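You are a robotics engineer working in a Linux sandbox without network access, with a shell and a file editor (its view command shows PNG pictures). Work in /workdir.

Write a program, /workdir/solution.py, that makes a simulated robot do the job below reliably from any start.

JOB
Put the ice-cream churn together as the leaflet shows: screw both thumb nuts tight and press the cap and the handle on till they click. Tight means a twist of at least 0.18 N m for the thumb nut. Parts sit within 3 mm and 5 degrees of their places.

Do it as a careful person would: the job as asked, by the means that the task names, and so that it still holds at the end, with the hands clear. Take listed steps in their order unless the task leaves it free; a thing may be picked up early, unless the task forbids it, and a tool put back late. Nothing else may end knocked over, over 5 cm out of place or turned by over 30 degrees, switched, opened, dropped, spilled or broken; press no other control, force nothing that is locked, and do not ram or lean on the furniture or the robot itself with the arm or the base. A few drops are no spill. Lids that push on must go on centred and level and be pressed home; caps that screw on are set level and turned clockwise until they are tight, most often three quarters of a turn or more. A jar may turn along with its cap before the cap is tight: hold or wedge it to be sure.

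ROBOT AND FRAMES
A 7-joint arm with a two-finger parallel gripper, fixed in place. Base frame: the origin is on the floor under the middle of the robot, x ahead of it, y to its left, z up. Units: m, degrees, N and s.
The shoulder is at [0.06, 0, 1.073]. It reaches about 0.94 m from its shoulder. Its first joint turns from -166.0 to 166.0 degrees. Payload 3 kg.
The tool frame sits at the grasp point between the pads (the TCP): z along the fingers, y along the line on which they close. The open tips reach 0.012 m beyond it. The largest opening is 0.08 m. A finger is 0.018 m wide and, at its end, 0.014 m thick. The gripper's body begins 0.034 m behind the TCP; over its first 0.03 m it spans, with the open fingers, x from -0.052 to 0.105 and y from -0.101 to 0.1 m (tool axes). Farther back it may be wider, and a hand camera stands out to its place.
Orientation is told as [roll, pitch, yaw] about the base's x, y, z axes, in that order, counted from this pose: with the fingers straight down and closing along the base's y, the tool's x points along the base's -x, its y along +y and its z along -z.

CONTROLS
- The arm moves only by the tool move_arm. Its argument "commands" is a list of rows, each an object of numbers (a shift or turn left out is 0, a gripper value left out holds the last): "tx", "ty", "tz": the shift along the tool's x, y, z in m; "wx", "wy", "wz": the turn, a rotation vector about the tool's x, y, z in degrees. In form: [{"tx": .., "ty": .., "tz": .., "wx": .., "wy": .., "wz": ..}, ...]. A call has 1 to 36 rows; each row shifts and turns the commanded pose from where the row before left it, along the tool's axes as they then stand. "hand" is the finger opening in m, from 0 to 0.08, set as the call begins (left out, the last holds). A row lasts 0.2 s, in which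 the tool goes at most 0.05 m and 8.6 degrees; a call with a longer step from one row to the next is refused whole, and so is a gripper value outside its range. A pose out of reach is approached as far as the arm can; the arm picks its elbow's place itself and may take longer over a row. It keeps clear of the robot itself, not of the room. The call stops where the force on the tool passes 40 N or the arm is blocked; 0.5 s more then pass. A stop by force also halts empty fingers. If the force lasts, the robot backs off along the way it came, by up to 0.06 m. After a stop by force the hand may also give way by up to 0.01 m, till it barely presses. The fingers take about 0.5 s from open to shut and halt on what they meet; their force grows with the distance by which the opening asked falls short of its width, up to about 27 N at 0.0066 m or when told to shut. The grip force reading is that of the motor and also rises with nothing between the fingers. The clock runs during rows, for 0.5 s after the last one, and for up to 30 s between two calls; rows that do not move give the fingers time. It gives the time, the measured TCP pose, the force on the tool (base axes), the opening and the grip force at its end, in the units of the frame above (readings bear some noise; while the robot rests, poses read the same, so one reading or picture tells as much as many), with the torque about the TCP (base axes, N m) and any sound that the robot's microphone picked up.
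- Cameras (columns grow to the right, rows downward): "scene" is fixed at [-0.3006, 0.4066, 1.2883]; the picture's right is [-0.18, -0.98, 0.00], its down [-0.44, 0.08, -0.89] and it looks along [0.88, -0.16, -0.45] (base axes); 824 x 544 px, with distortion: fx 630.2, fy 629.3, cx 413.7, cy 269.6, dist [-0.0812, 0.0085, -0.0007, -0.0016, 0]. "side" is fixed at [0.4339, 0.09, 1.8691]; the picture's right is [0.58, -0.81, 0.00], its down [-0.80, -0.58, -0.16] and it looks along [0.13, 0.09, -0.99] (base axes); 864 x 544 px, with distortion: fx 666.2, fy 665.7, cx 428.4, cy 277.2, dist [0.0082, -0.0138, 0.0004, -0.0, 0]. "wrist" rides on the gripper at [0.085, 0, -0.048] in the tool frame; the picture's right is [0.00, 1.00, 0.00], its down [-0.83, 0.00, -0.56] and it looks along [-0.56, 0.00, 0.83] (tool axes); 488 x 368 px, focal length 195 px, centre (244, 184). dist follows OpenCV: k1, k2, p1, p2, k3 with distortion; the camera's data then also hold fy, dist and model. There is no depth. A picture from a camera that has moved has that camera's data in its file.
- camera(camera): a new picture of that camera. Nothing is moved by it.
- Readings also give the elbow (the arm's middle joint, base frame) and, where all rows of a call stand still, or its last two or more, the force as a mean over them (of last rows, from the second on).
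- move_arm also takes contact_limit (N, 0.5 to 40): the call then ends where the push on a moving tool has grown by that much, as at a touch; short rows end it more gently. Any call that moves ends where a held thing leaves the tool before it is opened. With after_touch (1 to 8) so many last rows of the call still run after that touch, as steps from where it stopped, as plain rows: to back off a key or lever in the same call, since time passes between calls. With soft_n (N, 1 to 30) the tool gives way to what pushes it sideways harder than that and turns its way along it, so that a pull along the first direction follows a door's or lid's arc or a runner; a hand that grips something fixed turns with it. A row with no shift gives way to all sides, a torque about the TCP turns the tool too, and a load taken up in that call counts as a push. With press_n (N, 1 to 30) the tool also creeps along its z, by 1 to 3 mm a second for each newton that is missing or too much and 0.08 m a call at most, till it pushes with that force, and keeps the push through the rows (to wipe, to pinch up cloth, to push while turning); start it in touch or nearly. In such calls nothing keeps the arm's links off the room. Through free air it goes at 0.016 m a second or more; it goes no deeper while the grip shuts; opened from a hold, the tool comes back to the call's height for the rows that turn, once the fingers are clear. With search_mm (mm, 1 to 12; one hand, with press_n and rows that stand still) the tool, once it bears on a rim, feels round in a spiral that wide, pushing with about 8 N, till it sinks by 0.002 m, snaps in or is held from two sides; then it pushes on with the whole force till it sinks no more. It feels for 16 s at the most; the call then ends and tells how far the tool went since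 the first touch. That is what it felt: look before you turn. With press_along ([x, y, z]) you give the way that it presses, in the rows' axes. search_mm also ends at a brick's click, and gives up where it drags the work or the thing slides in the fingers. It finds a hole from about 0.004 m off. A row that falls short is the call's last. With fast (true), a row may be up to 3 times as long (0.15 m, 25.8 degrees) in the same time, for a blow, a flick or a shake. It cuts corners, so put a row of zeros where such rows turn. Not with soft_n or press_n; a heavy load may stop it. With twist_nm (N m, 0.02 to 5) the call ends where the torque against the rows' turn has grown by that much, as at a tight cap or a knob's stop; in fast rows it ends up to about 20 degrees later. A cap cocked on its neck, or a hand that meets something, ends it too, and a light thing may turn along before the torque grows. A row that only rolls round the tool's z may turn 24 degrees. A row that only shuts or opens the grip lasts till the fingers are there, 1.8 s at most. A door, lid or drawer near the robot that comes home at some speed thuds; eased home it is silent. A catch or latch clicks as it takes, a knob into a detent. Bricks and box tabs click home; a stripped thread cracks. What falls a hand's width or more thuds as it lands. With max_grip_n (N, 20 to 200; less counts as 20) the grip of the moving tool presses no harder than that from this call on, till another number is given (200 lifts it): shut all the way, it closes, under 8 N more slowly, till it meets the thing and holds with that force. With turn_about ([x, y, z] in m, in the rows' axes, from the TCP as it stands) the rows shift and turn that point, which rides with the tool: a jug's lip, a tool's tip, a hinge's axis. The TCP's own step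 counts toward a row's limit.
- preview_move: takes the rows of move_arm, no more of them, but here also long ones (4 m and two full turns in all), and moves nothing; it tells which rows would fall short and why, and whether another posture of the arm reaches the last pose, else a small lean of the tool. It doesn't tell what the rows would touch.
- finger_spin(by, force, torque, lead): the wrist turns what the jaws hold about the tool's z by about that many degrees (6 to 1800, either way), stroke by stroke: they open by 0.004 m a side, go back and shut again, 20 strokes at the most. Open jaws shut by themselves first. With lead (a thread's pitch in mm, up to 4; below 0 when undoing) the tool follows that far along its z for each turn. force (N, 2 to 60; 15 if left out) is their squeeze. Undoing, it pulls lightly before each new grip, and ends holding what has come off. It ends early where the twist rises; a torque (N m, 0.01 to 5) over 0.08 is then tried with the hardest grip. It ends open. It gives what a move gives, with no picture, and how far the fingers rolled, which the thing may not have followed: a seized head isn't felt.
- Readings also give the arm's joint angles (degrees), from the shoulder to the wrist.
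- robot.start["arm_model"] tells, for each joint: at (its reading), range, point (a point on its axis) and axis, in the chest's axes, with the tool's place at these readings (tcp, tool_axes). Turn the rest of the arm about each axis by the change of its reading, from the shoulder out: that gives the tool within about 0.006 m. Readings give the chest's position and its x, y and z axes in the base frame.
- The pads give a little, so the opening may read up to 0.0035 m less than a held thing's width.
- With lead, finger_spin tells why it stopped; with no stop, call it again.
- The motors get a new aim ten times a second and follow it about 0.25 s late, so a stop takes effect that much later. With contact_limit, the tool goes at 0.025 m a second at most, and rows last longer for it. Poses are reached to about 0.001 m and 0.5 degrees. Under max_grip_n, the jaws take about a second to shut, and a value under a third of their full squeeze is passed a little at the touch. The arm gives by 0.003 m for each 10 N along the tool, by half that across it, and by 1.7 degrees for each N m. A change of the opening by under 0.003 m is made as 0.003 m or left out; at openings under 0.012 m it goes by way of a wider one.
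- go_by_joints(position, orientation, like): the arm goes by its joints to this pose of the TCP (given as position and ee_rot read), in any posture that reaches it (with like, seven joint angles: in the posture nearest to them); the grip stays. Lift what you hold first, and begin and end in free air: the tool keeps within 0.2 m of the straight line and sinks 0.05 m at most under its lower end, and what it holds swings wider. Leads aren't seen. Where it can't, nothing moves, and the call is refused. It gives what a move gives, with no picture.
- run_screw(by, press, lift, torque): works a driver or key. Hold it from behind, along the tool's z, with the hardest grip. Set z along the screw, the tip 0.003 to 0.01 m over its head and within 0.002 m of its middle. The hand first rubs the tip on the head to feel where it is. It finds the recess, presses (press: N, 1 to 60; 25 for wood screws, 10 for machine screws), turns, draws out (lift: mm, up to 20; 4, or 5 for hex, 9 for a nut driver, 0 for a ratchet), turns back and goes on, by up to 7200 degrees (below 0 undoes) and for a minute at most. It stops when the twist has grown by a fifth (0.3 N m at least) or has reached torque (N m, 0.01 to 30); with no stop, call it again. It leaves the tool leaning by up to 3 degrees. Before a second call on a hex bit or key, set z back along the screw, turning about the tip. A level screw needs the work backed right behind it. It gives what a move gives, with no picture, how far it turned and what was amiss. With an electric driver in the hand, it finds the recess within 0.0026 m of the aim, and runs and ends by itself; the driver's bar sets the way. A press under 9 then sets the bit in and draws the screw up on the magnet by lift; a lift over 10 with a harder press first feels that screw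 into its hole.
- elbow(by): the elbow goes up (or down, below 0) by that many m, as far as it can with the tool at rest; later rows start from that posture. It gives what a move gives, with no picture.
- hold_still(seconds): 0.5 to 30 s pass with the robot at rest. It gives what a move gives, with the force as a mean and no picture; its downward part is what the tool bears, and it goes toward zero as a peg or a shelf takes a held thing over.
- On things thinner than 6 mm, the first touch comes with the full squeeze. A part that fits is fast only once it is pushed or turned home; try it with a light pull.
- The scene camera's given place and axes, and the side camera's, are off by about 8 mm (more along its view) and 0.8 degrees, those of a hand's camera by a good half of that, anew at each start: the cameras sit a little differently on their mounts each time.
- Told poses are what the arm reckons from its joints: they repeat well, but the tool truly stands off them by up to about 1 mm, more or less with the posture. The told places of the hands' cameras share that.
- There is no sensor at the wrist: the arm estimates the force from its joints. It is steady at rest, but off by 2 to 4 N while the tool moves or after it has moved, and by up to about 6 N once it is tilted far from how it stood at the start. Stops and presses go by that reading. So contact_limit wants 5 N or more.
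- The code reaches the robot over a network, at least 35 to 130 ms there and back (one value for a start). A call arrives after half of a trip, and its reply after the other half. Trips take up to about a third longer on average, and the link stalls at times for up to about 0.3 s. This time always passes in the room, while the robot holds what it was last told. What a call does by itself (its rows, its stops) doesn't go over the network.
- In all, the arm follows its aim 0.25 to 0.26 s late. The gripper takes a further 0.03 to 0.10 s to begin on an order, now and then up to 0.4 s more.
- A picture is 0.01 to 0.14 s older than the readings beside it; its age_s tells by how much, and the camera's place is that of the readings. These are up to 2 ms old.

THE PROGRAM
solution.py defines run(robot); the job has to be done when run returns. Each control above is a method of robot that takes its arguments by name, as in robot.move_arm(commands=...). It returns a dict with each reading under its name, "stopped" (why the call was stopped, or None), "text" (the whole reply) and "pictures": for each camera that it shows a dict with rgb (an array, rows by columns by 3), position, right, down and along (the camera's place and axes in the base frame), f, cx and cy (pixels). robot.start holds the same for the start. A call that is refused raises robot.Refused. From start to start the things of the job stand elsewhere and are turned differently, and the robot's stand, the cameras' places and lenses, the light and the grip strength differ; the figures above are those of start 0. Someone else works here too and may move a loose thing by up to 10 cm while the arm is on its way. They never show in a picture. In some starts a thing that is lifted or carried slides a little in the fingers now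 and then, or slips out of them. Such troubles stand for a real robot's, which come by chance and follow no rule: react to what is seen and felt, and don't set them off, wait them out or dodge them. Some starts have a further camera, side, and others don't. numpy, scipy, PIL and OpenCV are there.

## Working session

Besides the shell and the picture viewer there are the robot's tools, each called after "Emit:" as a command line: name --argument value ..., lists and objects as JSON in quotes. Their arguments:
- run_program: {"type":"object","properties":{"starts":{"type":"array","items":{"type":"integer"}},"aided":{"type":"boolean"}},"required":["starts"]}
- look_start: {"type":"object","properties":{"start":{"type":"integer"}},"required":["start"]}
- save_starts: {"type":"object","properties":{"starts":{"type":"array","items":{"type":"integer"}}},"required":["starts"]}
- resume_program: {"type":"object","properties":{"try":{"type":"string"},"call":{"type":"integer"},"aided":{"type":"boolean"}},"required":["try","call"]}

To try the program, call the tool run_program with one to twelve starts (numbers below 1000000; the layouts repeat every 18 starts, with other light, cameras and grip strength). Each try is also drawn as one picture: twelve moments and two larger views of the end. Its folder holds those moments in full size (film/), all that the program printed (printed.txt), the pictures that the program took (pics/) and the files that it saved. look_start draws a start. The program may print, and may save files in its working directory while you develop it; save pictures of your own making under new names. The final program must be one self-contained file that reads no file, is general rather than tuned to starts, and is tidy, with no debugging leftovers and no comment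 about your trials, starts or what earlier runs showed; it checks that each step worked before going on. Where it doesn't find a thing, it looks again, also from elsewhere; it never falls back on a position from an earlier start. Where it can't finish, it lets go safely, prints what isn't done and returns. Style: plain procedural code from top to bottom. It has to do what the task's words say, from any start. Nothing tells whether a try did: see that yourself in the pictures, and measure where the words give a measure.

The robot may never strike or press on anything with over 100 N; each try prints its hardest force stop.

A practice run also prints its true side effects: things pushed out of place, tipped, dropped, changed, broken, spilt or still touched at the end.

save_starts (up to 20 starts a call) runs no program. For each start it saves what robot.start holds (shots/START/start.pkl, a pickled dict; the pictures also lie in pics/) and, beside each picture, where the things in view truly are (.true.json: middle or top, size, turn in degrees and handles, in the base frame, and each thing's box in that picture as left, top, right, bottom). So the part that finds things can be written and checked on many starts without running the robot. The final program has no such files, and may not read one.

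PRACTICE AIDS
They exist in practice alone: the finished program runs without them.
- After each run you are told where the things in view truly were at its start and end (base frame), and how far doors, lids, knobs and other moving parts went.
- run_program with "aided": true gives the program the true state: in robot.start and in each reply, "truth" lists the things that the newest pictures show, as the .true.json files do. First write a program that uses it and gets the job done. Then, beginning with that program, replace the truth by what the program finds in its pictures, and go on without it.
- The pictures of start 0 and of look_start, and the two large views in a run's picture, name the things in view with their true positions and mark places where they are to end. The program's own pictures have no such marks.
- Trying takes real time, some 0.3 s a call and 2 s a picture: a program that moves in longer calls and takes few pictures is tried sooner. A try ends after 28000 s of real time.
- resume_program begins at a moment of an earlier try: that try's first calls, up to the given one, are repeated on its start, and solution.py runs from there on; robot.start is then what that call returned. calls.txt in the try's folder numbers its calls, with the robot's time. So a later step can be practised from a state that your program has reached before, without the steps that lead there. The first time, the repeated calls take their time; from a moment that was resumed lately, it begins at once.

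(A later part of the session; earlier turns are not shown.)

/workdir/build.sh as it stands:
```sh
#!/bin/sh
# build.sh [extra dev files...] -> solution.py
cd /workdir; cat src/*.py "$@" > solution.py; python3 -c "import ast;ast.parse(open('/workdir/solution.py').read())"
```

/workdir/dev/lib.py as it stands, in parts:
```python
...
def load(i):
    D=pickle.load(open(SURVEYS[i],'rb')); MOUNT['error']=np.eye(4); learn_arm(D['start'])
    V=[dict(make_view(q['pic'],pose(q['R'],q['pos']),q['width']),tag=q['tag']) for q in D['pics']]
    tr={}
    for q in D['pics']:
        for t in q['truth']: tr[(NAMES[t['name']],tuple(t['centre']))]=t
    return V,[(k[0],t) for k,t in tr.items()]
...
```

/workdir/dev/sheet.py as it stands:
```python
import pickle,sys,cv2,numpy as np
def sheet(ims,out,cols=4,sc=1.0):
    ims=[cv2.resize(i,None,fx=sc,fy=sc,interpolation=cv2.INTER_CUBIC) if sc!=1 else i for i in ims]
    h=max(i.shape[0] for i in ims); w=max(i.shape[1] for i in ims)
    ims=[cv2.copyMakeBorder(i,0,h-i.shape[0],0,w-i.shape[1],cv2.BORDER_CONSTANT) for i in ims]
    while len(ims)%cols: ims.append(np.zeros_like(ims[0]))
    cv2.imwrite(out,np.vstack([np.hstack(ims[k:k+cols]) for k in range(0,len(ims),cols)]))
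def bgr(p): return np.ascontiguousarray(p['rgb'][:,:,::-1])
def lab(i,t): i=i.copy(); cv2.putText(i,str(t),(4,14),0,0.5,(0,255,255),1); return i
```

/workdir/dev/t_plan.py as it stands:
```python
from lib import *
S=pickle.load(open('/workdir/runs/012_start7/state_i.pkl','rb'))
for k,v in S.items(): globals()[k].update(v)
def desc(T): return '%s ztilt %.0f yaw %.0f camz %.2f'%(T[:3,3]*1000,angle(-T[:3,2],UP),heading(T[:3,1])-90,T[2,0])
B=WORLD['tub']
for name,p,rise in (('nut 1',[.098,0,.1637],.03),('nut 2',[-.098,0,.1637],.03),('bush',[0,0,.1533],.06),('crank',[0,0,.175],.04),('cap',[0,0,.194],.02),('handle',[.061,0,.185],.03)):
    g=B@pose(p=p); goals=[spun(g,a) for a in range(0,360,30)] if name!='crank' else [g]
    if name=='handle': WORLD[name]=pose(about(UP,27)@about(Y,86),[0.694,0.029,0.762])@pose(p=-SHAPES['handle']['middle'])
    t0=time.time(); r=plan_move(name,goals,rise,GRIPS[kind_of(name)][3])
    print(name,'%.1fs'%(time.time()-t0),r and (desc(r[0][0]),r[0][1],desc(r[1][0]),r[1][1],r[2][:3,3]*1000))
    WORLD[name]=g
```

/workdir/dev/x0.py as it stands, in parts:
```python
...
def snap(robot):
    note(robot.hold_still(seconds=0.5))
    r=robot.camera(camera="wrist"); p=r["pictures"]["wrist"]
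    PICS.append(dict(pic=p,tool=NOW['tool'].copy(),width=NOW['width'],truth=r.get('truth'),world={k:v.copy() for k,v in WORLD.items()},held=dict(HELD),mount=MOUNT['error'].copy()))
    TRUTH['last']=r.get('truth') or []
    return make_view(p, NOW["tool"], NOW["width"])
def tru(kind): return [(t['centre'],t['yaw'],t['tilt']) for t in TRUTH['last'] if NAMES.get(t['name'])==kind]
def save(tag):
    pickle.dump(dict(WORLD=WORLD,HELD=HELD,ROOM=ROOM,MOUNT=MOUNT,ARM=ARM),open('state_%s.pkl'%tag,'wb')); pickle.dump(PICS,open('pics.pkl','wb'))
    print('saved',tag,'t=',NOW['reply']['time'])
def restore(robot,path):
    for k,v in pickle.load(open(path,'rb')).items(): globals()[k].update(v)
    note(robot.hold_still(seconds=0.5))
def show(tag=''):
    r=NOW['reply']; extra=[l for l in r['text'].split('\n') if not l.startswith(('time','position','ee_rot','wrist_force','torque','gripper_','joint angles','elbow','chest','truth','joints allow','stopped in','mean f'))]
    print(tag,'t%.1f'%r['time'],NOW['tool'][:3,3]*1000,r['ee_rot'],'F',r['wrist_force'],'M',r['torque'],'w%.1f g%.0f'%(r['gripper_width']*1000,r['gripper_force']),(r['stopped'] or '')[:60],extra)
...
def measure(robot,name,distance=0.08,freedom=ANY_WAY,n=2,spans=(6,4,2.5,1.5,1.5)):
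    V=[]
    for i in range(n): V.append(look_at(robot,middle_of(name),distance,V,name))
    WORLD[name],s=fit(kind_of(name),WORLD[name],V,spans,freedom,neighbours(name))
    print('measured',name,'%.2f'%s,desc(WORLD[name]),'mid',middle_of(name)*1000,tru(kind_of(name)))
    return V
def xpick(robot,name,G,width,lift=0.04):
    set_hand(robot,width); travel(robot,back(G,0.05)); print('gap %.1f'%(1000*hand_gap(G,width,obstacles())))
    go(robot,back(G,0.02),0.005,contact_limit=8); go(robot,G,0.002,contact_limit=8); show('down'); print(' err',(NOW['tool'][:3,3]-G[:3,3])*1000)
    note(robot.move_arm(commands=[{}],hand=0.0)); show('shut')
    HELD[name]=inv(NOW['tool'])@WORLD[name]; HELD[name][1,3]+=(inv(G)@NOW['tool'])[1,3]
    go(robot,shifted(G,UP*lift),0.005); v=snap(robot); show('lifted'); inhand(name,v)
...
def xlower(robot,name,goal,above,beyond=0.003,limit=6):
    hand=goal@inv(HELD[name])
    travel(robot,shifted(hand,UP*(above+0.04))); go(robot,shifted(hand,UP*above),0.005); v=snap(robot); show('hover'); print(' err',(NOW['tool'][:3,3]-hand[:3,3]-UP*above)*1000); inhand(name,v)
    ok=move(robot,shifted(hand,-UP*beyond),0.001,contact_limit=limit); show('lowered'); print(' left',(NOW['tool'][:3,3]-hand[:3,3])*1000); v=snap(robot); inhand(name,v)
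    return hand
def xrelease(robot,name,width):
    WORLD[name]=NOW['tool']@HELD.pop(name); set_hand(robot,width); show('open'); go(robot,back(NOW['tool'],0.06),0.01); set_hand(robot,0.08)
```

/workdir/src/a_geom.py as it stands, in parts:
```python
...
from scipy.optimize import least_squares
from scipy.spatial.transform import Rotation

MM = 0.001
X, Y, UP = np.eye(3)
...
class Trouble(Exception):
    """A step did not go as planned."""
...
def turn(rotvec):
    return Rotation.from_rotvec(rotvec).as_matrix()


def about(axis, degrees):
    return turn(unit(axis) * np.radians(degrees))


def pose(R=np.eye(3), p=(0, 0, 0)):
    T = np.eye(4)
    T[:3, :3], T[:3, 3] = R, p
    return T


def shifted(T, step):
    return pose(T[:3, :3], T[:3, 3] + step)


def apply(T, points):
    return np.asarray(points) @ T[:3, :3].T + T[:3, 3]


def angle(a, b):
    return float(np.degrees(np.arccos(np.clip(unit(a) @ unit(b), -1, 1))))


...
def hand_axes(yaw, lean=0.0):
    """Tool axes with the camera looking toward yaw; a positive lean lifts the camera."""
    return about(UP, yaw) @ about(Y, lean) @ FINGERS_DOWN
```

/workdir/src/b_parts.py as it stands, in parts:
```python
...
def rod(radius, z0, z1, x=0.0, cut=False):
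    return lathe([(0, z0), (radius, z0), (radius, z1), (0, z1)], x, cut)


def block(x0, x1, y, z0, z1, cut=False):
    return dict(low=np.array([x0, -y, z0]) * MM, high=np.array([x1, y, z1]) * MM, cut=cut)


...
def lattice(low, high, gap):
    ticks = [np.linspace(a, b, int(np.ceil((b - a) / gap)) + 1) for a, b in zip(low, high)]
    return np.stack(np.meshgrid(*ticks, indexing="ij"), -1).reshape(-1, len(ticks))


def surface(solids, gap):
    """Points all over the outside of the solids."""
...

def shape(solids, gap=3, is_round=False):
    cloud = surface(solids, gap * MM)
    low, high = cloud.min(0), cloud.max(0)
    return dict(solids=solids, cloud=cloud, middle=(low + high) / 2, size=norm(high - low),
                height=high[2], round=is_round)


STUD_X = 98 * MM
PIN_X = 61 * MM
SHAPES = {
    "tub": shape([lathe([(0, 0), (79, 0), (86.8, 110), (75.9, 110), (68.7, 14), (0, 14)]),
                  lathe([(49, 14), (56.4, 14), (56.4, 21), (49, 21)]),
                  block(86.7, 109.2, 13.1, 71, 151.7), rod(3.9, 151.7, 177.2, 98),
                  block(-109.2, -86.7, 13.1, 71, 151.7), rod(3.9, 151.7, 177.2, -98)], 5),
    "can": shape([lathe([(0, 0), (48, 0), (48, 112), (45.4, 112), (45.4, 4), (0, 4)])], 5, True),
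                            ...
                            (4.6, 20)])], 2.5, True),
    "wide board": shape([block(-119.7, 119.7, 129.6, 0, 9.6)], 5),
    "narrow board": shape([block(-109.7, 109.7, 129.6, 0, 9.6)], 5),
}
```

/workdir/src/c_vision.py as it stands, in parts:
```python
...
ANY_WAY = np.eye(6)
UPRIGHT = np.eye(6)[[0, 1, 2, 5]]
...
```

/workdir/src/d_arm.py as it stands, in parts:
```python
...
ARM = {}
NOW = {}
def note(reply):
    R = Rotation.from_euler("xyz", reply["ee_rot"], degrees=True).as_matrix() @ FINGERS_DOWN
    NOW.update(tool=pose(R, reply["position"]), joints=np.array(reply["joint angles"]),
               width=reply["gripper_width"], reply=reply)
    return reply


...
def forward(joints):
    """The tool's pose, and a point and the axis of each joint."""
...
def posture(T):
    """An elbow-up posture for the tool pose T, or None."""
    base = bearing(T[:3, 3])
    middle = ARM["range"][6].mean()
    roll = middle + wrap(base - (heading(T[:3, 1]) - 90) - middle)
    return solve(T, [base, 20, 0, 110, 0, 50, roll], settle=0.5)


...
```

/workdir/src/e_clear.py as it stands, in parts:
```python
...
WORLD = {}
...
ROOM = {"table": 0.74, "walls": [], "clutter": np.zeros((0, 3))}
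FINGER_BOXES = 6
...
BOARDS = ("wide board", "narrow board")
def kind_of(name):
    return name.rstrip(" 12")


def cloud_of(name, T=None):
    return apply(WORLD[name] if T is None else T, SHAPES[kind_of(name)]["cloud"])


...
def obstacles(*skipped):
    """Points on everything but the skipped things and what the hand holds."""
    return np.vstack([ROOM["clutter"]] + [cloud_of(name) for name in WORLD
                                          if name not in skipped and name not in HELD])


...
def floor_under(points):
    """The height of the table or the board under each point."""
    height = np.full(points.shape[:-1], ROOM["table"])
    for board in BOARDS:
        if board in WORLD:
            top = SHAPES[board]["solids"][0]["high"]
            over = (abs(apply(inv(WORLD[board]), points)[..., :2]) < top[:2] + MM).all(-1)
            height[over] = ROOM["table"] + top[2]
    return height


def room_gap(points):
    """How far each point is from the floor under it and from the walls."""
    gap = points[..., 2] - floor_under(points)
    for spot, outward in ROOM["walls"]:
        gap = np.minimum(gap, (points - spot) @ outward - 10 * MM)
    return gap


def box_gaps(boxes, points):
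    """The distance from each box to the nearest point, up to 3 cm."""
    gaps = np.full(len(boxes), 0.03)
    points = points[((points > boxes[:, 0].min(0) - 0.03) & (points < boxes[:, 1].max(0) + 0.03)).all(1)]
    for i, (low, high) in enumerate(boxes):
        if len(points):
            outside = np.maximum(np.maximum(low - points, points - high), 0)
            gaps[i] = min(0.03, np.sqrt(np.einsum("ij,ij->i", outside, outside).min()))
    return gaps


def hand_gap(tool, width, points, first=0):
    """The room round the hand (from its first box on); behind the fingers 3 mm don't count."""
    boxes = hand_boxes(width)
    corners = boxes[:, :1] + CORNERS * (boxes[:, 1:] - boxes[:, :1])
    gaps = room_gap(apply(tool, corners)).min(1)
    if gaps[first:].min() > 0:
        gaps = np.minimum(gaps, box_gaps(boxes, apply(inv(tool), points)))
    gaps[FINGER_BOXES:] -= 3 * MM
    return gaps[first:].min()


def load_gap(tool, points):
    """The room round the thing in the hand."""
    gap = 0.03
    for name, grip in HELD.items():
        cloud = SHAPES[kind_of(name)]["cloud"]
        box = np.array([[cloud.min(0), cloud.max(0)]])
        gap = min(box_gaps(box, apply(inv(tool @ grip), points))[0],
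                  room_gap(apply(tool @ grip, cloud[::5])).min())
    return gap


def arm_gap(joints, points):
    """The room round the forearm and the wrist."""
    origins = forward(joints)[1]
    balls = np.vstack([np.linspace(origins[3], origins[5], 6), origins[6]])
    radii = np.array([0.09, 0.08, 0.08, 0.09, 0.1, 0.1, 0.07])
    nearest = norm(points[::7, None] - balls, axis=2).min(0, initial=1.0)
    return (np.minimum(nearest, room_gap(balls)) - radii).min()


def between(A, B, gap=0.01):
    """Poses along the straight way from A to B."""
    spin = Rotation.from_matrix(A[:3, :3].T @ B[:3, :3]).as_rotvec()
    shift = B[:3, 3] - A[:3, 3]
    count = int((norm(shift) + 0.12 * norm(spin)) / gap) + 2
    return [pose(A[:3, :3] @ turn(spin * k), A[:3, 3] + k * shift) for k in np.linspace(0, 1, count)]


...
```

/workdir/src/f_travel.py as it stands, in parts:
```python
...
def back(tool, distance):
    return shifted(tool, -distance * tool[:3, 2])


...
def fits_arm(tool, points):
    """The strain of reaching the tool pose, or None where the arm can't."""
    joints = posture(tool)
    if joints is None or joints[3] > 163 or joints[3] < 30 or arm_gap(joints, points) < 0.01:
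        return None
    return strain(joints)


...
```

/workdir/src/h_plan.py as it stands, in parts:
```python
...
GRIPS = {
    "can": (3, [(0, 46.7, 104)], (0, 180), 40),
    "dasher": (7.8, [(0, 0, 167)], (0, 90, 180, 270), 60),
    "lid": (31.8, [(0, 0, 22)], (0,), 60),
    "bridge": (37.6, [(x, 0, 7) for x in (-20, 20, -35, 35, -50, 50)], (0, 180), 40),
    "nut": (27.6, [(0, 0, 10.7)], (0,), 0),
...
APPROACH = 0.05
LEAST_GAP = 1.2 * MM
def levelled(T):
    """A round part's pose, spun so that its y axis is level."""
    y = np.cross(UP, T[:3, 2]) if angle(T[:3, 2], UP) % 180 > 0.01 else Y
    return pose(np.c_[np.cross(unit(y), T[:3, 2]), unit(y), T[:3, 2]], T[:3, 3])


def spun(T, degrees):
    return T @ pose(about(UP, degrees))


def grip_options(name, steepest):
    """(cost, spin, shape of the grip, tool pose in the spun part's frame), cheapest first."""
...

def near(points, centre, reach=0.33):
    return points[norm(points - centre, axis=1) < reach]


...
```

```bash
cd /workdir && python3 - <<'EOF'
s=open('src/e_clear.py').read()
a=s.index('def box_gaps'); b=s.index('def hand_gap')
s=s[:a]+'''def box_gaps(boxes, T, points):
    """The distance from each box (given in the frame T) to the nearest point, up to 3 cm."""
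    local = T[:3, :3].T @ (points - T[:3, 3]).T
    low, high = boxes[:, 0, :, None], boxes[:, 1, :, None]
    local = local[:, ((local > low.min(0) - 0.03) & (local < high.max(0) + 0.03)).all(0)]
    outside = np.maximum(np.maximum(low - local, local - high), 0)
    return np.sqrt((outside ** 2).sum(1).min(1, initial=0.03 ** 2))


'''+s[b:]
s=s.replace("box_gaps(boxes, apply(inv(tool), points))","box_gaps(boxes, tool, points)").replace("box_gaps(box, apply(inv(tool @ grip), points))","box_gaps(box, tool @ grip, points)")
a=s.index('def arm_gap'); b=s.index('def between')
s=s[:a]+'''def arm_gap(joints, points):
    """The room round the forearm and the wrist."""
    _, origins, axes = forward(joints)
    forearm = np.linspace(origins[3], origins[5], 6)
    balls = np.vstack([forearm + 0.06 * axes[5], forearm - 0.06 * axes[5],
                       origins[6] - 0.11 * axes[6]])
    return min(cdist(points[::5], balls).min(initial=1.0), room_gap(balls).min()) - 0.065


'''+s[b:]
open('src/e_clear.py','w').write(s)
s=open('src/a_geom.py').read()
s=s.replace("from scipy.spatial.transform","from scipy.spatial.distance import cdist\nfrom scipy.spatial.transform")
open('src/a_geom.py','w').write(s)
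s=open('src/b_parts.py').read()
s=s.replace('''def shape(solids, gap=3, is_round=False):
    cloud = surface(solids, gap * MM)
    low, high = cloud.min(0), cloud.max(0)
    return dict(solids=solids, cloud=cloud, middle=(low + high) / 2, size=norm(high - low),
                height=high[2], round=is_round)
''','''def shape(solids, gap=3, is_round=False):
    cloud = surface(solids, gap * MM)
    low, high = cloud.min(0), cloud.max(0)
    return dict(solids=solids, cloud=cloud, middle=(low + high) / 2, size=norm(high - low),
                low=low, high=high, round=is_round)


def board(half_width):
    """A board; of its surface only the upper edge is kept, since its top counts as floor."""
    part = shape([block(-half_width, half_width, 129.6, 0, 9.8)], 3)
    return dict(part, cloud=part["cloud"][np.isclose(abs(part["cloud"]), part["high"]) @ [1, 1, 2] > 2])
''').replace('shape([block(-119.7, 119.7, 129.6, 0, 9.6)], 5)','board(119.7)').replace('shape([block(-109.7, 109.7, 129.6, 0, 9.6)], 5)','board(109.7)')
open('src/b_parts.py','w').write(s)
s=open('src/e_clear.py').read()
s=s.replace('SHAPES[board]["solids"][0]["high"]','SHAPES[board]["high"]')
s=s.replace('''        cloud = SHAPES[kind_of(name)]["cloud"]
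        box = np.array([[cloud.min(0), cloud.max(0)]])
        gap = min(box_gaps(box, tool @ grip, points)[0],
                  room_gap(apply(tool @ grip, cloud[::5])).min())''','''        part = SHAPES[kind_of(name)]
        gap = min(box_gaps(np.array([[part["low"], part["high"]]]), tool @ grip, points)[0],
                  room_gap(apply(tool @ grip, part["cloud"][::5])).min())''')
open('src/e_clear.py','w').write(s)
s=open('src/h_plan.py').read()
a=s.index('def near(')
s=s[:a]+'''def near(points, centre, reach):
    return points[norm(points - centre, axis=1) < reach]


def opening_cost(tool, width, points, with_part):
    """The widest opening with which the hand gets in and out at the tool pose: (cost, opening)."""
    for cost, play in ((0, 16), (0.4, 10), (1.5, 6)):
        opening = (width + play) * MM
        gap = hand_gap(tool, opening, points)
        way = between(tool, back(tool, APPROACH), 0.015)
        if gap > LEAST_GAP and all(hand_gap(T, opening, with_part) > LEAST_GAP for T in way):
            return cost + max(0, 3 - gap / MM) / 3, opening
    return None


def hold_rater(name, where, rise):
    """A function that rates a tool pose for taking or leaving the part there: (cost, opening)."""
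    width, far, efforts = GRIPS[kind_of(name)][0], obstacles(name), {}
    points = near(far, where[:3, 3], 0.33)
    with_part = np.vstack([points, cloud_of(name, where)])

    def effort(tool):
        key = (*tool[:3, :2].round(2).flat, *(tool[:3, 3] / 0.02).round())
        if key not in efforts:
            efforts[key] = fits_arm(tool, far)
        return np.inf if efforts[key] is None else efforts[key]

    def rate(tool):
        room = effort(tool) < np.inf and opening_cost(tool, width, points, with_part)
        top = shifted(tool, rise * UP)
        if not room or any(hand_gap(T, width * MM, points) < LEAST_GAP for T in between(tool, top, 0.02)):
            return np.inf, None
        tight = max(0, 1 - hand_gap(tool, room[1], points, FINGER_BOXES) / 0.01)
        return room[0] + 2 * tight + max(map(effort, (tool, top, back(tool, APPROACH)))), room[1]

    return rate


def plan_move(name, goals, rise, steepest):
    """How to take the part and leave it at one of the goal poses, or None."""
    if SHAPES[kind_of(name)]["round"]:
        WORLD[name] = levelled(WORLD[name])
    rate_taking, rate_leaving = hold_rater(name, WORLD[name], 0.04), hold_rater(name, goals[0], rise)
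    leaving, plan, least, patience = {}, None, np.inf, 60
    for cost, spin, form, grip in grip_options(name, steepest):
        if cost + 0.3 >= least or patience == 0:
            break
        if form in leaving and cost + leaving[form][0] >= least:
            continue
        take = spun(WORLD[name], spin) @ grip
        take_cost, opening = rate_taking(take)
        patience -= plan is not None
        if cost + take_cost >= least:
            continue
        if form not in leaving:
            leaving[form] = min(((*rate_leaving(goal @ grip), goal) for goal in goals), key=lambda r: r[0])
        leave_cost, release, goal = leaving[form]
        if cost + take_cost + leave_cost < least:
            least = cost + take_cost + leave_cost
            plan = dict(take=take, opening=opening, grip=inv(grip), goal=goal, release=release)
    return plan
'''
open('src/h_plan.py','w').write(s)
s=open('dev/t_plan.py').read()
s=s.replace("(desc(r[0][0]),r[0][1],desc(r[1][0]),r[1][1],r[2][:3,3]*1000)","(desc(r['take']),r['opening'],desc(r['goal']@inv(r['grip'])),r['release'],r['grip'][:3,3]*1000)")
open('dev/t_plan.py','w').write(s)
EOF
cd dev && python3 t_plan.py
```

```text
nut 1 0.3s None
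nut 2 0.2s None
bush 4.7s ('[778.  106.  774.5] ztilt 0 yaw 0 camz 0.00', 0.044, '[564.48 398.55 919.5 ] ztilt 0 yaw -54 camz 0.00', 0.044, array([-0.,  0., 25.]))
crank 0.0s ('[564.58 119.85 764.2 ] ztilt 0 yaw 46 camz 0.00', 0.0396, '[564.48 398.55 930.2 ] ztilt 0 yaw -54 camz 0.00', 0.0396, array([-0.,  0., 14.]))
cap 0.5s ('[763.99  -2.04 753.5 ] ztilt 0 yaw -225 camz 0.00', 0.0352, '[564.48 398.55 949.2 ] ztilt 0 yaw -54 camz 0.00', 0.0352, array([-0.,  0., 14.]))
handle 0.4s ('[708.79  36.53 767.77] ztilt 36 yaw 27 camz 0.59', 0.042, '[603.42 345.76 965.06] ztilt 50 yaw -234 camz -0.77', 0.042, array([26.81,  0.  , 28.5 ]))
```

```bash
cd /workdir && sed -i 's/forearm + 0.06 \* axes\[5\], forearm - 0.06 \* axes\[5\]/forearm + 0.07 * axes[5], forearm, forearm - 0.07 * axes[5]/; s/room_gap(balls).min()) - 0.065/room_gap(balls).min()) - 0.055/' src/e_clear.py && cd dev && cat > t_dbg.py <<'EOF'
from lib import *
S=pickle.load(open('/workdir/runs/012_start7/state_i.pkl','rb'))
for k,v in S.items(): globals()[k].update(v)
for name in ('nut 1','nut 2'):
  far=obstacles(name); own=cloud_of(name)
  for a in range(0,360,30):
    T=pose(hand_axes(a),WORLD[name][:3,3]+[0,0,.0137]); q=posture(T); print(a,'%.4f'%hand_gap(T,.044,far),q,q is not None and '%.3f'%arm_gap(q,far))
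EOF
python3 t_dbg.py; python3 t_plan.py
```

```text
0 -0.0030 [23.03 48.23  0.   93.71 -0.01 38.06 23.02] 0.018
30 -0.0030 [23.03 48.23  0.   93.7  -0.01 38.07 -6.98] 0.018
60 -0.0030 [ 23.03  48.23   0.    93.7   -0.01  38.06 -36.97] 0.018
90 -0.0008 [ 23.03  48.23   0.    93.71  -0.01  38.06 -66.97] 0.018
120 0.0019 [ 23.03  48.23   0.    93.71  -0.01  38.06 -96.97] 0.018
150 0.0019 [  23.03   48.22    0.     93.72   -0.01   38.06 -126.97] 0.018
180 -0.0030 [  23.03   48.22    0.     93.72   -0.01   38.06 -156.97] 0.018
210 -0.0030 [  23.03   48.22    0.     93.72   -0.01   38.06 -186.98] 0.018
240 -0.0030 [   5.43   50.74   19.86   92.88  -23.85   40.62 -203.  ] 0.028
270 -0.0030 [ 23.04  48.22  -0.01  93.72  -0.    38.06 113.  ] 0.018
300 -0.0030 [23.03 48.23  0.   93.71 -0.01 38.06 83.02] 0.018
330 -0.0030 [23.03 48.23  0.   93.71 -0.01 38.06 53.02] 0.018
0 0.0017 [23.65 67.31  0.   58.58 -0.02 54.11 23.64] 0.002
30 0.0017 [23.65 67.31  0.   58.58 -0.02 54.11 -6.36] 0.002
60 0.0017 [ 23.65  67.31   0.    58.58  -0.02  54.11 -36.36] 0.002
90 0.0017 [ 23.65  67.31   0.    58.58  -0.02  54.11 -66.36] 0.002
120 -0.0081 [ 23.65  67.31   0.    58.59  -0.02  54.11 -96.36] 0.001
150 -0.0081 [  23.65   67.3     0.     58.6    -0.02   54.1  -126.36] 0.001
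180 0.0017 [  23.65   67.3     0.     58.61   -0.02   54.1  -156.36] 0.001
210 0.0017 [  23.65   67.29    0.     58.61   -0.02   54.1  -186.36] 0.001
240 0.0017 None False
270 0.0017 [ 24.42  67.31  -1.29  58.6    1.46  54.11 113.  ] 0.002
300 -0.0081 [23.65 67.3   0.   58.6  -0.02 54.1  83.64] 0.001
330 -0.0081 [23.65 67.31  0.   58.59 -0.02 54.11 53.64] 0.002
nut 1 0.4s ('[686.03 266.01 763.7 ] ztilt 0 yaw -240 camz 0.00', 0.0436, '[622.66 319.69 918.6 ] ztilt 0 yaw -54 camz 0.00', 0.0436, array([-0. ,  0. , 13.7]))
nut 2 0.2s None
bush 3.4s ('[778.  106.  774.5] ztilt 0 yaw 0 camz 0.00', 0.044, '[564.48 398.55 919.5 ] ztilt 0 yaw -54 camz 0.00', 0.044, array([-0.,  0., 25.]))
crank 0.0s ('[564.58 119.85 764.2 ] ztilt 0 yaw 46 camz 0.00', 0.0396, '[564.48 398.55 930.2 ] ztilt 0 yaw -54 camz 0.00', 0.0396, array([-0.,  0., 14.]))
cap 0.5s ('[763.99  -2.04 753.5 ] ztilt 0 yaw -225 camz 0.00', 0.0352, '[564.48 398.55 949.2 ] ztilt 0 yaw -54 camz 0.00', 0.0352, array([-0.,  0., 14.]))
handle 0.4s ('[708.79  36.53 767.77] ztilt 36 yaw 27 camz 0.59', 0.042, '[603.42 345.76 965.06] ztilt 50 yaw -234 camz -0.77', 0.042, array([26.81,  0.  , 28.5 ]))
```

View /workdir/runs/012_start7/film.png

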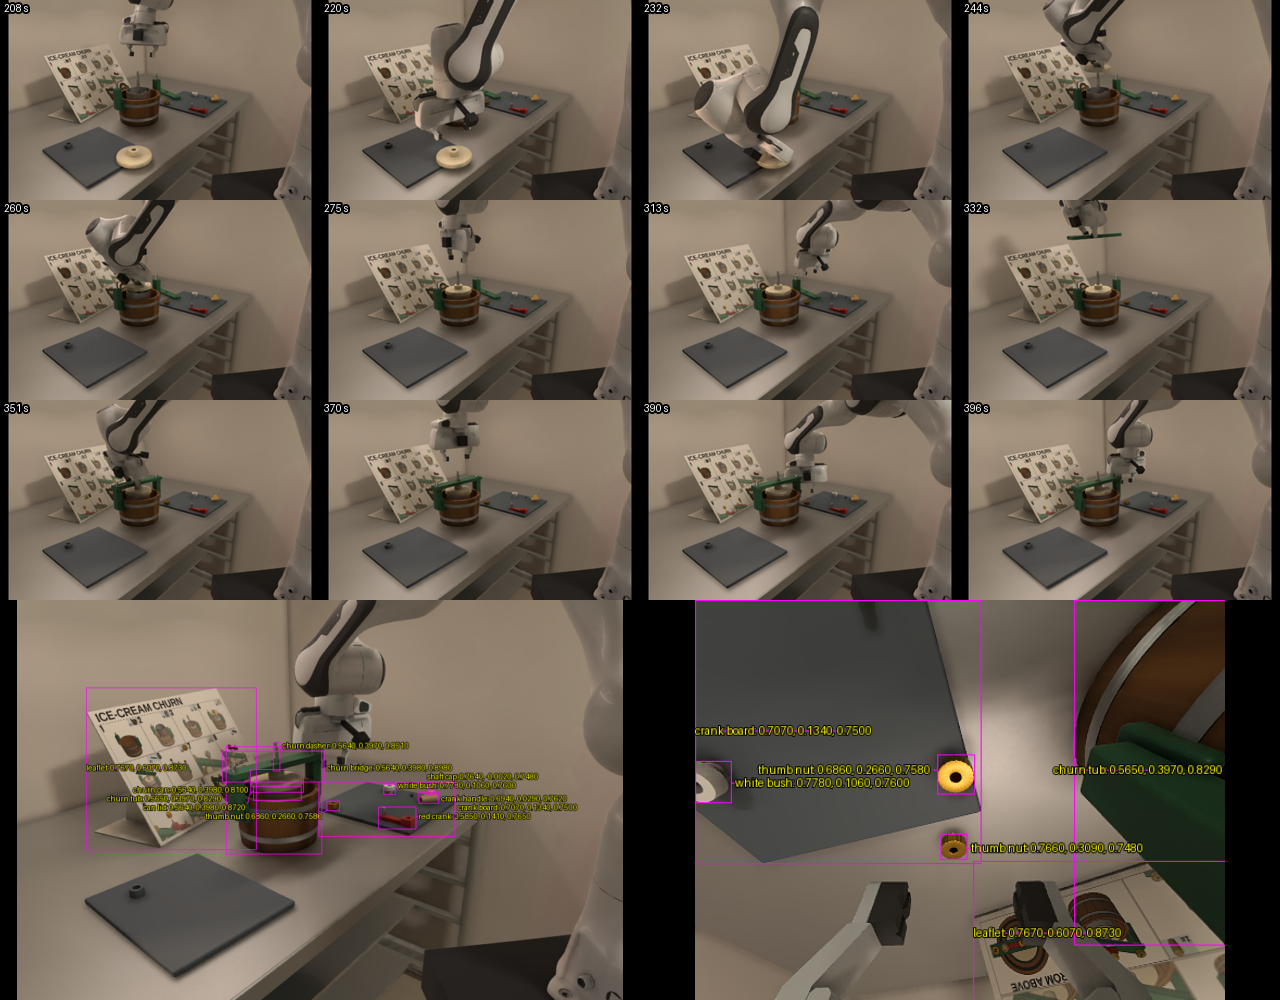

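```bash
cd /workdir && python3 - <<'EOF'
s=open('src/e_clear.py').read()
a=s.index('    forearm = np.linspace'); b=s.index('    return min(cdist')
s=s[:a]+'''    forearm = np.linspace(origins[3], origins[5], 7)
    forearm += np.outer([0, 0, 0.03, 0.05, 0.06, 0.07, 0.075], axes[5])
    balls = np.vstack([forearm, origins[5], origins[6] - 0.11 * axes[6]])
'''+s[b:]
open('src/e_clear.py','w').write(s)
EOF
cat >> dev/x0.py <<'EOF'
def xfetch(robot,name,p,rise,steep=None):
    g=WORLD['tub']@pose(p=p); goals=[spun(g,a) for a in range(0,360,30)] if name!='crank' else [g]
    P=plan_move(name,goals,rise,GRIPS[kind_of(name)][3] if steep is None else steep)
    xpick(robot,name,P['take'],P['opening']); return P
EOF
cat > dev/x2.py <<'EOF'
def run(robot):
    restore(robot,'/workdir/runs/012_start7/state_i.pkl')
    n='nut 1'
    measure(robot,n,0.06,ANY_WAY)
    P=xfetch(robot,n,[0.098,0,0.1637],0.03)
    xlower(robot,n,P['goal'],0.022,0.0)
    save('j')
    for i in range(3):
        note(robot.finger_spin(by=720,force=15,torque=0.25,lead=1.25)); show('spin'); print(NOW['reply']['text'][-400:]); snap(robot); print(tru('nut'),tru('tub'))
    save('k')
EOF
./build.sh dev/x0.py dev/x2.py; grep -n "378\.[0-9] s" runs/012_start7/calls.txt
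```

```text
216:216 378.6 s hold_still
217:217 378.7 s camera
```

Emit:
resume_program --try "012_start7" --call 217 --aided true

```text
start 7: the program ran to its end; ended at 556 s after 36 calls; force stops 0; side effects: none; picture: runs/013_start7/film.png
truly, at the start (base frame, m): churn tub middle [0.562, 0.396, 0.829], turned -54.0 degrees; churn can middle [0.465, 0.214, 0.796], turned 94.0 degrees; churn dasher middle [0.345, 0.633, 0.843], turned -48.0 degrees; can lid middle [0.261, 0.423, 0.764], turned -113.0 degrees; churn bridge middle [0.846, 0.244, 0.753], turned 21.0 degrees; white bush middle [0.778, 0.106, 0.76], turned -45.0 degrees; red crank middle [0.585, 0.141, 0.765], turned 46.0 degrees; thumb nut middle [0.686, 0.266, 0.758], turned -165.0 degrees; thumb nut middle [0.766, 0.309, 0.748], turned -67.0 degrees; shaft cap middle [0.764, -0.002, 0.748], turned 79.0 degrees; crank handle middle [0.694, 0.029, 0.762], turned 27.0 degrees; dasher board middle [0.32, 0.55, 0.752], turned -48.0 degrees
truly, at the end (base frame, m): churn tub middle [0.565, 0.397, 0.829], turned -54.0 degrees; churn can middle [0.564, 0.397, 0.81], turned -119.0 degrees; churn dasher middle [0.565, 0.397, 0.851], turned -54.0 degrees; can lid middle [0.565, 0.397, 0.872], turned -113.0 degrees; churn bridge middle [0.565, 0.396, 0.898], turned -54.0 degrees; white bush middle [0.778, 0.106, 0.76], turned -45.0 degrees; red crank middle [0.585, 0.141, 0.765], turned 46.0 degrees; thumb nut middle [0.622, 0.317, 0.912], turned 155.0 degrees; thumb nut middle [0.766, 0.309, 0.748], turned -67.0 degrees; shaft cap middle [0.764, -0.002, 0.748], turned 79.0 degrees; crank handle middle [0.694, 0.029, 0.762], turned 27.0 degrees; crank board middle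 [0.707, 0.134, 0.75], turned -45.0 degrees; leaflet middle [0.767, 0.607, 0.873], turned -31.0 degrees; dasher board middle [0.32, 0.55, 0.752], turned -48.0 degrees
 in hand 0.68 d(tool) [ 0.38  0.31 -0.4 ] rot [0.54 2.02 4.61] mid [621.75 319.08 935.52] [([0.622, 0.319, 0.933], 146.0, 2), ([0.766, 0.309, 0.748], -67.0, 0)]
lowered t414.5 [622.3 318.9 926.8] [0.2, 0.1, 111.3] F [0.4, 1.0, 1.2] M [-0.18, 0.15, -0.04] w27.3 g29 stopped in row 18: the force on the tool changed by as much  []
 left [-0.35 -0.81  8.12]
 in hand 0.68 d(tool) [ 0.13  0.2  -0.75] rot [0.84 0.28 8.2 ] mid [622.17 318.66 921.77] [([0.622, 0.318, 0.919], 146.0, 0), ([0.766, 0.309, 0.748], -67.0, 0)]
saved j t= 415.7
spin t456.3 [622.2 318.8 924.5] [-0.2, 0.1, -69.3] F [-1.1, 0.6, -0.6] M [-0.11, -0.16, -0.05] w42.4 g0  ['fingers rolled: 720.0', 'strokes: 5']
3188, 0.9245]
ee_rot: [-0.2, 0.1, -69.3]
wrist_force: [-1.1, 0.6, -0.6]
mean force: [-0.95, 0.37, -0.37]
torque: [-0.11, -0.16, -0.05]
gripper_width: 0.0424
gripper_force: 0.0
joint angles: [40.7, 26.9, -12.3, 104.3, 7.4, 49.8, 94.2]
elbow: [0.234, 0.1269, 1.318]
chest position: [-0.0001, -0.0, 1.0732]
chest axes: [[1.0, 0.0, 0.0], [0.0, 1.0, 0.0], [0.0, 0.0, 1.0]]
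fingers rolled: 720.0
strokes: 5
[([0.622, 0.318, 0.917], 147.0, 0), ([0.766, 0.309, 0.748], -67.0, 0)] [([0.565, 0.397, 0.829], -54.0, 0)]
spin t504.9 [622.3 317.9 922.3] [0.1, 0.7, -69.4] F [0.4, 0.7, 1.0] M [0.0, 0.08, -0.07] w42.9 g0  ['fingers rolled: 720.0', 'strokes: 5']
223, 0.3179, 0.9223]
ee_rot: [0.1, 0.7, -69.4]
wrist_force: [0.4, 0.7, 1.0]
mean force: [0.26, 0.71, 1.17]
torque: [0.0, 0.08, -0.07]
gripper_width: 0.0429
gripper_force: 0.0
joint angles: [40.5, 26.8, -12.3, 104.8, 8.3, 48.9, 93.5]
elbow: [0.2348, 0.126, 1.3189]
chest position: [-0.0001, -0.0, 1.0732]
chest axes: [[1.0, 0.0, 0.0], [0.0, 1.0, 0.0], [0.0, 0.0, 1.0]]
fingers rolled: 720.0
strokes: 5
[([0.622, 0.318, 0.915], 155.0, 0), ([0.766, 0.309, 0.748], -67.0, 0)] [([0.565, 0.397, 0.829], -54.0, 0)]
spin t554.3 [622.4 318.4 918.7] [0.7, 0.9, -69.3] F [0.3, 0.8, -0.1] M [-0.03, 0.04, -0.08] w41.9 g0  ['fingers rolled: 720.0', 'strokes: 5']
, 0.3184, 0.9187]
ee_rot: [0.7, 0.9, -69.3]
wrist_force: [0.3, 0.8, -0.1]
mean force: [0.2, 0.61, -0.21]
torque: [-0.03, 0.04, -0.08]
gripper_width: 0.0419
gripper_force: 0.1
joint angles: [39.6, 26.8, -11.2, 105.5, 7.9, 47.5, 93.6]
elbow: [0.236, 0.1249, 1.3189]
chest position: [-0.0001, -0.0, 1.0732]
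chest axes: [[1.0, 0.0, 0.0], [0.0, 1.0, 0.0], [0.0, 0.0, 1.0]]
fingers rolled: 720.0
strokes: 5
[([0.622, 0.317, 0.912], 155.0, 0), ([0.766, 0.309, 0.748], -67.0, 0)] [([0.565, 0.397, 0.829], -54.0, 0)]
saved k t= 555.4
```

```bash
cd /workdir
python3 - <<'EOF'
s=open('src/b_parts.py').read()
a=s.index('def board('); b=s.index('STUD_X')
s=s[:a]+'''def board(half_width, peg_x, peg_y, peg_radius, peg_top):
    """A board; its top counts as floor, so only its upper edge and its peg are obstacles."""
    part = shape([block(-half_width, half_width, 129.6, 0, 9.8)], 3)
    edge = part["cloud"][np.isclose(abs(part["cloud"]), part["high"]) @ [1, 1, 2] > 2]
    peg = surface([rod(peg_radius, 10, peg_top)], 3 * MM) + [peg_x * MM, peg_y * MM, 0]
    return dict(part, cloud=np.vstack([edge, peg]), peg=peg)


'''+s[b:]
s=s.replace('board(119.7)','board(119.7, 70, -30, 4, 20)').replace('board(109.7)','board(109.7, -45, 75, 11, 24)')
open('src/b_parts.py','w').write(s)
EOF
cat >> src/h_plan.py <<'EOF'


def free_spot(name):
    """A spot on a board with room all round it, within easy reach."""
    things = [cloud_of(other)[::3] for other in WORLD if other not in (name, *BOARDS)]
    things += [apply(WORLD[board], SHAPES[board]["peg"]) for board in BOARDS if board in WORLD]
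    spots = []
    for board in set(BOARDS) & set(WORLD):
        high = SHAPES[board]["high"]
        inset = [0.035 + SHAPES[kind_of(name)]["size"] / 2] * 2 + [0]
        inner = np.maximum(high - inset, MM)
        spots.append(apply(WORLD[board], lattice(inner * [-1, -1, 1], inner, 0.02)))
    if not spots:
        raise Trouble("there is no free place to put a part down")
    spots = np.vstack(spots)
    room = cdist(spots, np.vstack(things + [ROOM["clutter"]])).min(1)
    reach = norm((spots - ARM["point"][0])[:, :2], axis=1)
    return spots[np.argmax(np.minimum(room, 0.15) - 0.3 * abs(reach - 0.53))]


def plan_restanding(name):
    """How to put the part down in the open: upright, or else on its side for a second turn."""
    kind, spot = kind_of(name), free_spot(name)
    tilt = angle(WORLD[name][:3, 2], UP)
    for new_tilt in (0, 8, 16, 90, 100, 110) if tilt > 45 else (0, 8, 16):
        R = about(Y, new_tilt)
        for sign in (1, -1) if new_tilt else (1,):
            R = about(Y, sign * new_tilt)
            height = -(SHAPES[kind]["cloud"] @ R[2]).min()
            goal = pose(R, (R @ -SHAPES[kind]["middle"]) * [1, 1, 0] + height * UP)
            goals = [pose(about(UP, yaw), spot) @ goal for yaw in range(0, 360, 45)]
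            plan = plan_move(name, goals, 0.04, 180)
            if plan:
                return plan
    raise Trouble("the %s can't be taken where it lies" % name)
EOF
cat > dev/x2.py <<'EOF'
def run(robot):
    restore(robot,'/workdir/runs/013_start7/state_k.pkl')
    for i in range(3):
        note(robot.finger_spin(by=720,force=15,torque=0.25,lead=1.25)); show('spin'); print(NOW['reply'].keys()); snap(robot); print(tru('nut'),tru('tub'))
        if NOW['reply']['stopped'] or NOW['reply']['fingers rolled']<700: break
    xrelease(robot,'nut 1',0.045); save('l')
    n='nut 2'
    measure(robot,n,0.06,ANY_WAY)
    P=plan_restanding(n); xpick(robot,n,P['take'],P['opening'])
    xlower(robot,n,P['goal'],0.01,0.003); xrelease(robot,n,P['release'])
    measure(robot,n,0.06,ANY_WAY); save('m')
    measure(robot,'tub',0.17,UPRIGHT)
    P=xfetch(robot,n,[-0.098,0,0.1637],0.03)
    xlower(robot,n,P['goal'],0.022,0.0)
    note(robot.finger_spin(by=1800,force=15,torque=0.25,lead=1.25)); show('spin')
    note(robot.finger_spin(by=1800,force=15,torque=0.25,lead=1.25)); show('spin'); snap(robot); print(tru('nut'),tru('tub'))
    xrelease(robot,n,0.045); save('n')
EOF
./build.sh dev/x0.py dev/x2.py; tail -1 runs/013_start7/calls.txt
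```

```text
253 555.5 s camera
```

Emit:
resume_program --try "013_start7" --call 253 --aided true

```text
start 7: the program crashed; ended at 578 s after 4 calls; force stops 0; side effects: none; picture: runs/014_start7/film.png
truly, at the start (base frame, m): churn tub middle [0.562, 0.396, 0.829], turned -54.0 degrees; churn can middle [0.465, 0.214, 0.796], turned 94.0 degrees; churn dasher middle [0.345, 0.633, 0.843], turned -48.0 degrees; can lid middle [0.261, 0.423, 0.764], turned -113.0 degrees; churn bridge middle [0.846, 0.244, 0.753], turned 21.0 degrees; white bush middle [0.778, 0.106, 0.76], turned -45.0 degrees; red crank middle [0.585, 0.141, 0.765], turned 46.0 degrees; thumb nut middle [0.686, 0.266, 0.758], turned -165.0 degrees; thumb nut middle [0.766, 0.309, 0.748], turned -67.0 degrees; shaft cap middle [0.764, -0.002, 0.748], turned 79.0 degrees; crank handle middle [0.694, 0.029, 0.762], turned 27.0 degrees; dasher board middle [0.32, 0.55, 0.752], turned -48.0 degrees
truly, at the end (base frame, m): churn tub middle [0.564, 0.396, 0.829], turned -54.0 degrees; churn can middle [0.564, 0.397, 0.81], turned -119.0 degrees; churn dasher middle [0.564, 0.397, 0.851], turned -54.0 degrees; can lid middle [0.565, 0.397, 0.872], turned -113.0 degrees; churn bridge middle [0.565, 0.396, 0.898], turned -54.0 degrees; white bush middle [0.778, 0.106, 0.76], turned -45.0 degrees; red crank middle [0.585, 0.141, 0.765], turned 46.0 degrees; thumb nut middle [0.622, 0.317, 0.912], turned 128.0 degrees; thumb nut middle [0.766, 0.309, 0.748], turned -67.0 degrees; shaft cap middle [0.764, -0.002, 0.748], turned 79.0 degrees; crank handle middle [0.694, 0.029, 0.762], turned 27.0 degrees; crank board middle [0.707, 0.134, 0.75], turned -45.0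 degrees; leaflet middle [0.767, 0.607, 0.873], turned -31.0 degrees; dasher board middle [0.32, 0.55, 0.752], turned -48.0 degrees
spin t577.1 [622.2 318.1 918.9] [-0.1, -1.4, 80.7] F [-0.1, 1.7, 0.3] M [0.03, 0.01, -0.14] w42.1 g0 the twist at the wrist rose to the torque asked for ['fingers rolled: 12.0', 'strokes: 2', 'stopped: the twist at the wrist rose to the torque asked for']
dict_keys(['stopped', 'text', 'time', 'position', 'ee_rot', 'wrist_force', 'mean force', 'torque', 'gripper_width', 'gripper_force', 'joint angles', 'elbow', 'chest position', 'chest axes', 'fingers rolled', 'strokes', 'truth', 'pictures'])
[([0.622, 0.317, 0.912], 128.0, 0), ([0.766, 0.309, 0.748], -67.0, 0)] [([0.564, 0.396, 0.829], -54.0, 0)]
Traceback (most recent call last):
  File "solution.py", line 951, in run
    if NOW['reply']['stopped'] or NOW['reply']['fingers rolled']<700: break
                                  ~~~~~~~~~~~~^^^^^^^^^^^^^^^^^^
KeyError: 'fingers rolled'
```

```bash
cd /workdir && cat > dev/x3.py <<'EOF'
def run(robot):
    restore(robot,'/workdir/runs/013_start7/state_k.pkl')
    note(robot.move_arm(commands=[dict(wz=-20)]*3)); show('back')
    note(robot.move_arm(commands=[{}],hand=0.0)); note(robot.hold_still(seconds=0.5)); show('shut')
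    for i in range(22):
        note(robot.move_arm(commands=[dict(wz=0.5 if i<6 else 1.5),{},{}])); r=NOW['reply']
        s=r['ee_rot'][2],r['torque'][2],r['wrist_force'],[l for l in r['text'].split('\n') if 'sound' in l]
        if i%3==0: snap(robot); s=s,tru('nut')[0][1],tru('tub')[0][:2]
        print(s)
EOF
./build.sh dev/x0.py dev/x3.py; tail -3 runs/014_start7/calls.txt
```

```text
255 577.1 s finger_spin
256 578.2 s hold_still
257 578.3 s camera
```

Emit:
resume_program --try "014_start7" --call 257 --aided true

```text
start 7: the program ran to its end; ended at 620 s after 42 calls; force stops 0; side effects: churn nut1 is still touched; picture: runs/015_start7/film.png
truly, at the start (base frame, m): churn tub middle [0.562, 0.396, 0.829], turned -54.0 degrees; churn can middle [0.465, 0.214, 0.796], turned 94.0 degrees; churn dasher middle [0.345, 0.633, 0.843], turned -48.0 degrees; can lid middle [0.261, 0.423, 0.764], turned -113.0 degrees; churn bridge middle [0.846, 0.244, 0.753], turned 21.0 degrees; white bush middle [0.778, 0.106, 0.76], turned -45.0 degrees; red crank middle [0.585, 0.141, 0.765], turned 46.0 degrees; thumb nut middle [0.686, 0.266, 0.758], turned -165.0 degrees; thumb nut middle [0.766, 0.309, 0.748], turned -67.0 degrees; shaft cap middle [0.764, -0.002, 0.748], turned 79.0 degrees; crank handle middle [0.694, 0.029, 0.762], turned 27.0 degrees; dasher board middle [0.32, 0.55, 0.752], turned -48.0 degrees
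truly, at the end (base frame, m): churn tub middle [0.565, 0.396, 0.829], turned -54.0 degrees; churn can middle [0.564, 0.397, 0.81], turned -119.0 degrees; churn dasher middle [0.565, 0.397, 0.851], turned -54.0 degrees; can lid middle [0.565, 0.396, 0.872], turned -113.0 degrees; churn bridge middle [0.565, 0.396, 0.898], turned -54.0 degrees; white bush middle [0.778, 0.106, 0.76], turned -45.0 degrees; red crank middle [0.585, 0.141, 0.765], turned 46.0 degrees; thumb nut middle [0.622, 0.317, 0.912], turned 121.0 degrees; thumb nut middle [0.766, 0.309, 0.748], turned -67.0 degrees; shaft cap middle [0.764, -0.002, 0.748], turned 79.0 degrees; crank handle middle [0.694, 0.029, 0.762], turned 27.0 degrees; crank board middle [0.707, 0.134, 0.75], turned -45.0 degrees; leaflet middle [0.767, 0.607, 0.873], turned -31.0 degrees; dasher board middle [0.32, 0.55, 0.752], turned -48.0 degrees
back t580.6 [622.3 318.2 919.2] [-1.1, -0.7, 141.1] F [0.0, 1.2, 0.7] M [-0.1, 0.04, -0.13] w42.1 g0  []
shut t582.8 [622.3 318.  919.1] [-1.1, -0.7, 140.9] F [1.4, 0.9, 1.0] M [-0.1, -0.03, 0.0] w26.8 g29  []
((140.7, 0.1, [1.6, 1.7, 1.1], []), 128.0, ([0.565, 0.396, 0.829], -54.0))
(139.9, 0.07, [1.9, 2.0, 1.0], [])
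(139.7, 0.09, [0.8, -0.6, 1.1], [])
((139.0, 0.09, [-1.0, -2.7, 0.7], []), 126.0, ([0.565, 0.396, 0.829], -54.0))
(138.6, 0.01, [0.1, -0.1, 0.6], [])
(138.0, 0.11, [-1.1, -2.7, 1.2], [])
((136.9, 0.18, [-2.1, -4.0, 3.0], []), 124.0, ([0.565, 0.396, 0.829], -54.0))
(135.5, 0.26, [0.8, -1.9, 0.2], [])
(133.8, 0.24, [-1.3, -2.9, 0.8], [])
((132.0, 0.09, [-3.7, -1.1, 0.3], []), 123.0, ([0.565, 0.396, 0.829], -54.0))
(130.8, 0.18, [-0.9, -0.9, 0.1], [])
(129.3, 0.12, [0.1, 1.0, 0.2], [])
((127.7, 0.05, [-2.8, -0.1, 1.2], []), 122.0, ([0.565, 0.396, 0.829], -54.0))
(126.4, 0.09, [1.4, 1.8, 0.0], [])
(124.5, 0.01, [1.6, 2.9, 0.8], [])
((123.2, 0.06, [-1.8, 2.7, 0.3], []), 121.0, ([0.565, 0.396, 0.829], -54.0))
(121.8, 0.01, [0.6, 2.4, 0.2], [])
(120.0, 0.08, [0.3, 1.3, 1.0], [])
((118.7, 0.07, [-1.4, 0.7, 1.0], []), 121.0, ([0.565, 0.396, 0.829], -54.0))
(116.9, 0.06, [-4.9, -1.2, 1.3], [])
(115.4, -0.01, [-2.0, -0.9, -0.9], [])
((113.9, 0.05, [-2.5, 0.6, 0.0], []), 121.0, ([0.565, 0.396, 0.829], -54.0))
```

```bash
cd /workdir && cat > dev/x3.py <<'EOF'
def run(robot):
    restore(robot,'/workdir/runs/013_start7/state_k.pkl')
    for tq in (0.05,0.1,0.15,0.2,0.25,0.3,0.4,0.4,0.6,1.0):
        r=note(robot.finger_spin(by=180,force=15,torque=tq,lead=1.25)); snap(robot)
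        print(tq,r['time'],r['fingers rolled'],r['strokes'],r['stopped'],r['text'].split('\n')[15:],tru('nut')[0],tru('tub')[0][:2])
EOF
./build.sh dev/x0.py dev/x3.py
```

```text
(no output)
```

Emit:
resume_program --try "013_start7" --call 253 --aided true

```text
start 7: the program ran to its end; ended at 742 s after 31 calls; force stops 0; side effects: none; picture: runs/016_start7/film.png
truly, at the start (base frame, m): churn tub middle [0.562, 0.396, 0.829], turned -54.0 degrees; churn can middle [0.465, 0.214, 0.796], turned 94.0 degrees; churn dasher middle [0.345, 0.633, 0.843], turned -48.0 degrees; can lid middle [0.261, 0.423, 0.764], turned -113.0 degrees; churn bridge middle [0.846, 0.244, 0.753], turned 21.0 degrees; white bush middle [0.778, 0.106, 0.76], turned -45.0 degrees; red crank middle [0.585, 0.141, 0.765], turned 46.0 degrees; thumb nut middle [0.686, 0.266, 0.758], turned -165.0 degrees; thumb nut middle [0.766, 0.309, 0.748], turned -67.0 degrees; shaft cap middle [0.764, -0.002, 0.748], turned 79.0 degrees; crank handle middle [0.694, 0.029, 0.762], turned 27.0 degrees; dasher board middle [0.32, 0.55, 0.752], turned -48.0 degrees
truly, at the end (base frame, m): churn tub middle [0.564, 0.395, 0.829], turned -56.0 degrees; churn can middle [0.563, 0.396, 0.81], turned -121.0 degrees; churn dasher middle [0.563, 0.395, 0.851], turned -56.0 degrees; can lid middle [0.563, 0.395, 0.872], turned -115.0 degrees; churn bridge middle [0.564, 0.395, 0.898], turned -56.0 degrees; white bush middle [0.778, 0.106, 0.76], turned -45.0 degrees; red crank middle [0.585, 0.141, 0.765], turned 46.0 degrees; thumb nut middle [0.619, 0.314, 0.912], turned 122.0 degrees; thumb nut middle [0.766, 0.309, 0.748], turned -67.0 degrees; shaft cap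 middle [0.764, -0.002, 0.748], turned 79.0 degrees; crank handle middle [0.694, 0.029, 0.762], turned 27.0 degrees; crank board middle [0.707, 0.134, 0.75], turned -45.0 degrees; leaflet middle [0.767, 0.607, 0.873], turned -31.0 degrees; dasher board middle [0.32, 0.55, 0.752], turned -48.0 degrees
0.05 574.9 3.0 2 the twist at the wrist rose to the torque asked for [] ([0.622, 0.317, 0.912], 147.0, 0) ([0.565, 0.396, 0.829], -54.0)
0.1 587.5 2.0 2 the twist at the wrist rose to the torque asked for [] ([0.622, 0.317, 0.912], 140.0, 0) ([0.565, 0.396, 0.829], -54.0)
0.15 599.8 2.0 2 the twist at the wrist rose to the torque asked for [] ([0.622, 0.317, 0.912], 133.0, 0) ([0.565, 0.396, 0.829], -54.0)
0.2 612.5 2.0 2 the twist at the wrist rose to the torque asked for [] ([0.622, 0.317, 0.912], 126.0, 0) ([0.565, 0.397, 0.829], -54.0)
0.25 641.2 180.0 4 None [] ([0.622, 0.317, 0.912], 125.0, 0) ([0.565, 0.396, 0.829], -54.0)
0.3 662.4 180.0 3 None [] ([0.622, 0.317, 0.912], 125.0, 0) ([0.565, 0.396, 0.829], -54.0)
0.4 682.2 180.0 3 None [] ([0.621, 0.316, 0.912], 124.0, 0) ([0.564, 0.396, 0.829], -55.0)
0.4 703.1 180.0 3 None [] ([0.62, 0.316, 0.912], 124.0, 0) ([0.564, 0.396, 0.829], -55.0)
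0.6 722.6 180.0 3 None [] ([0.62, 0.316, 0.912], 124.0, 0) ([0.564, 0.396, 0.829], -55.0)
1.0 740.9 180.0 3 None [] ([0.619, 0.314, 0.912], 122.0, 0) ([0.564, 0.395, 0.829], -56.0)
```

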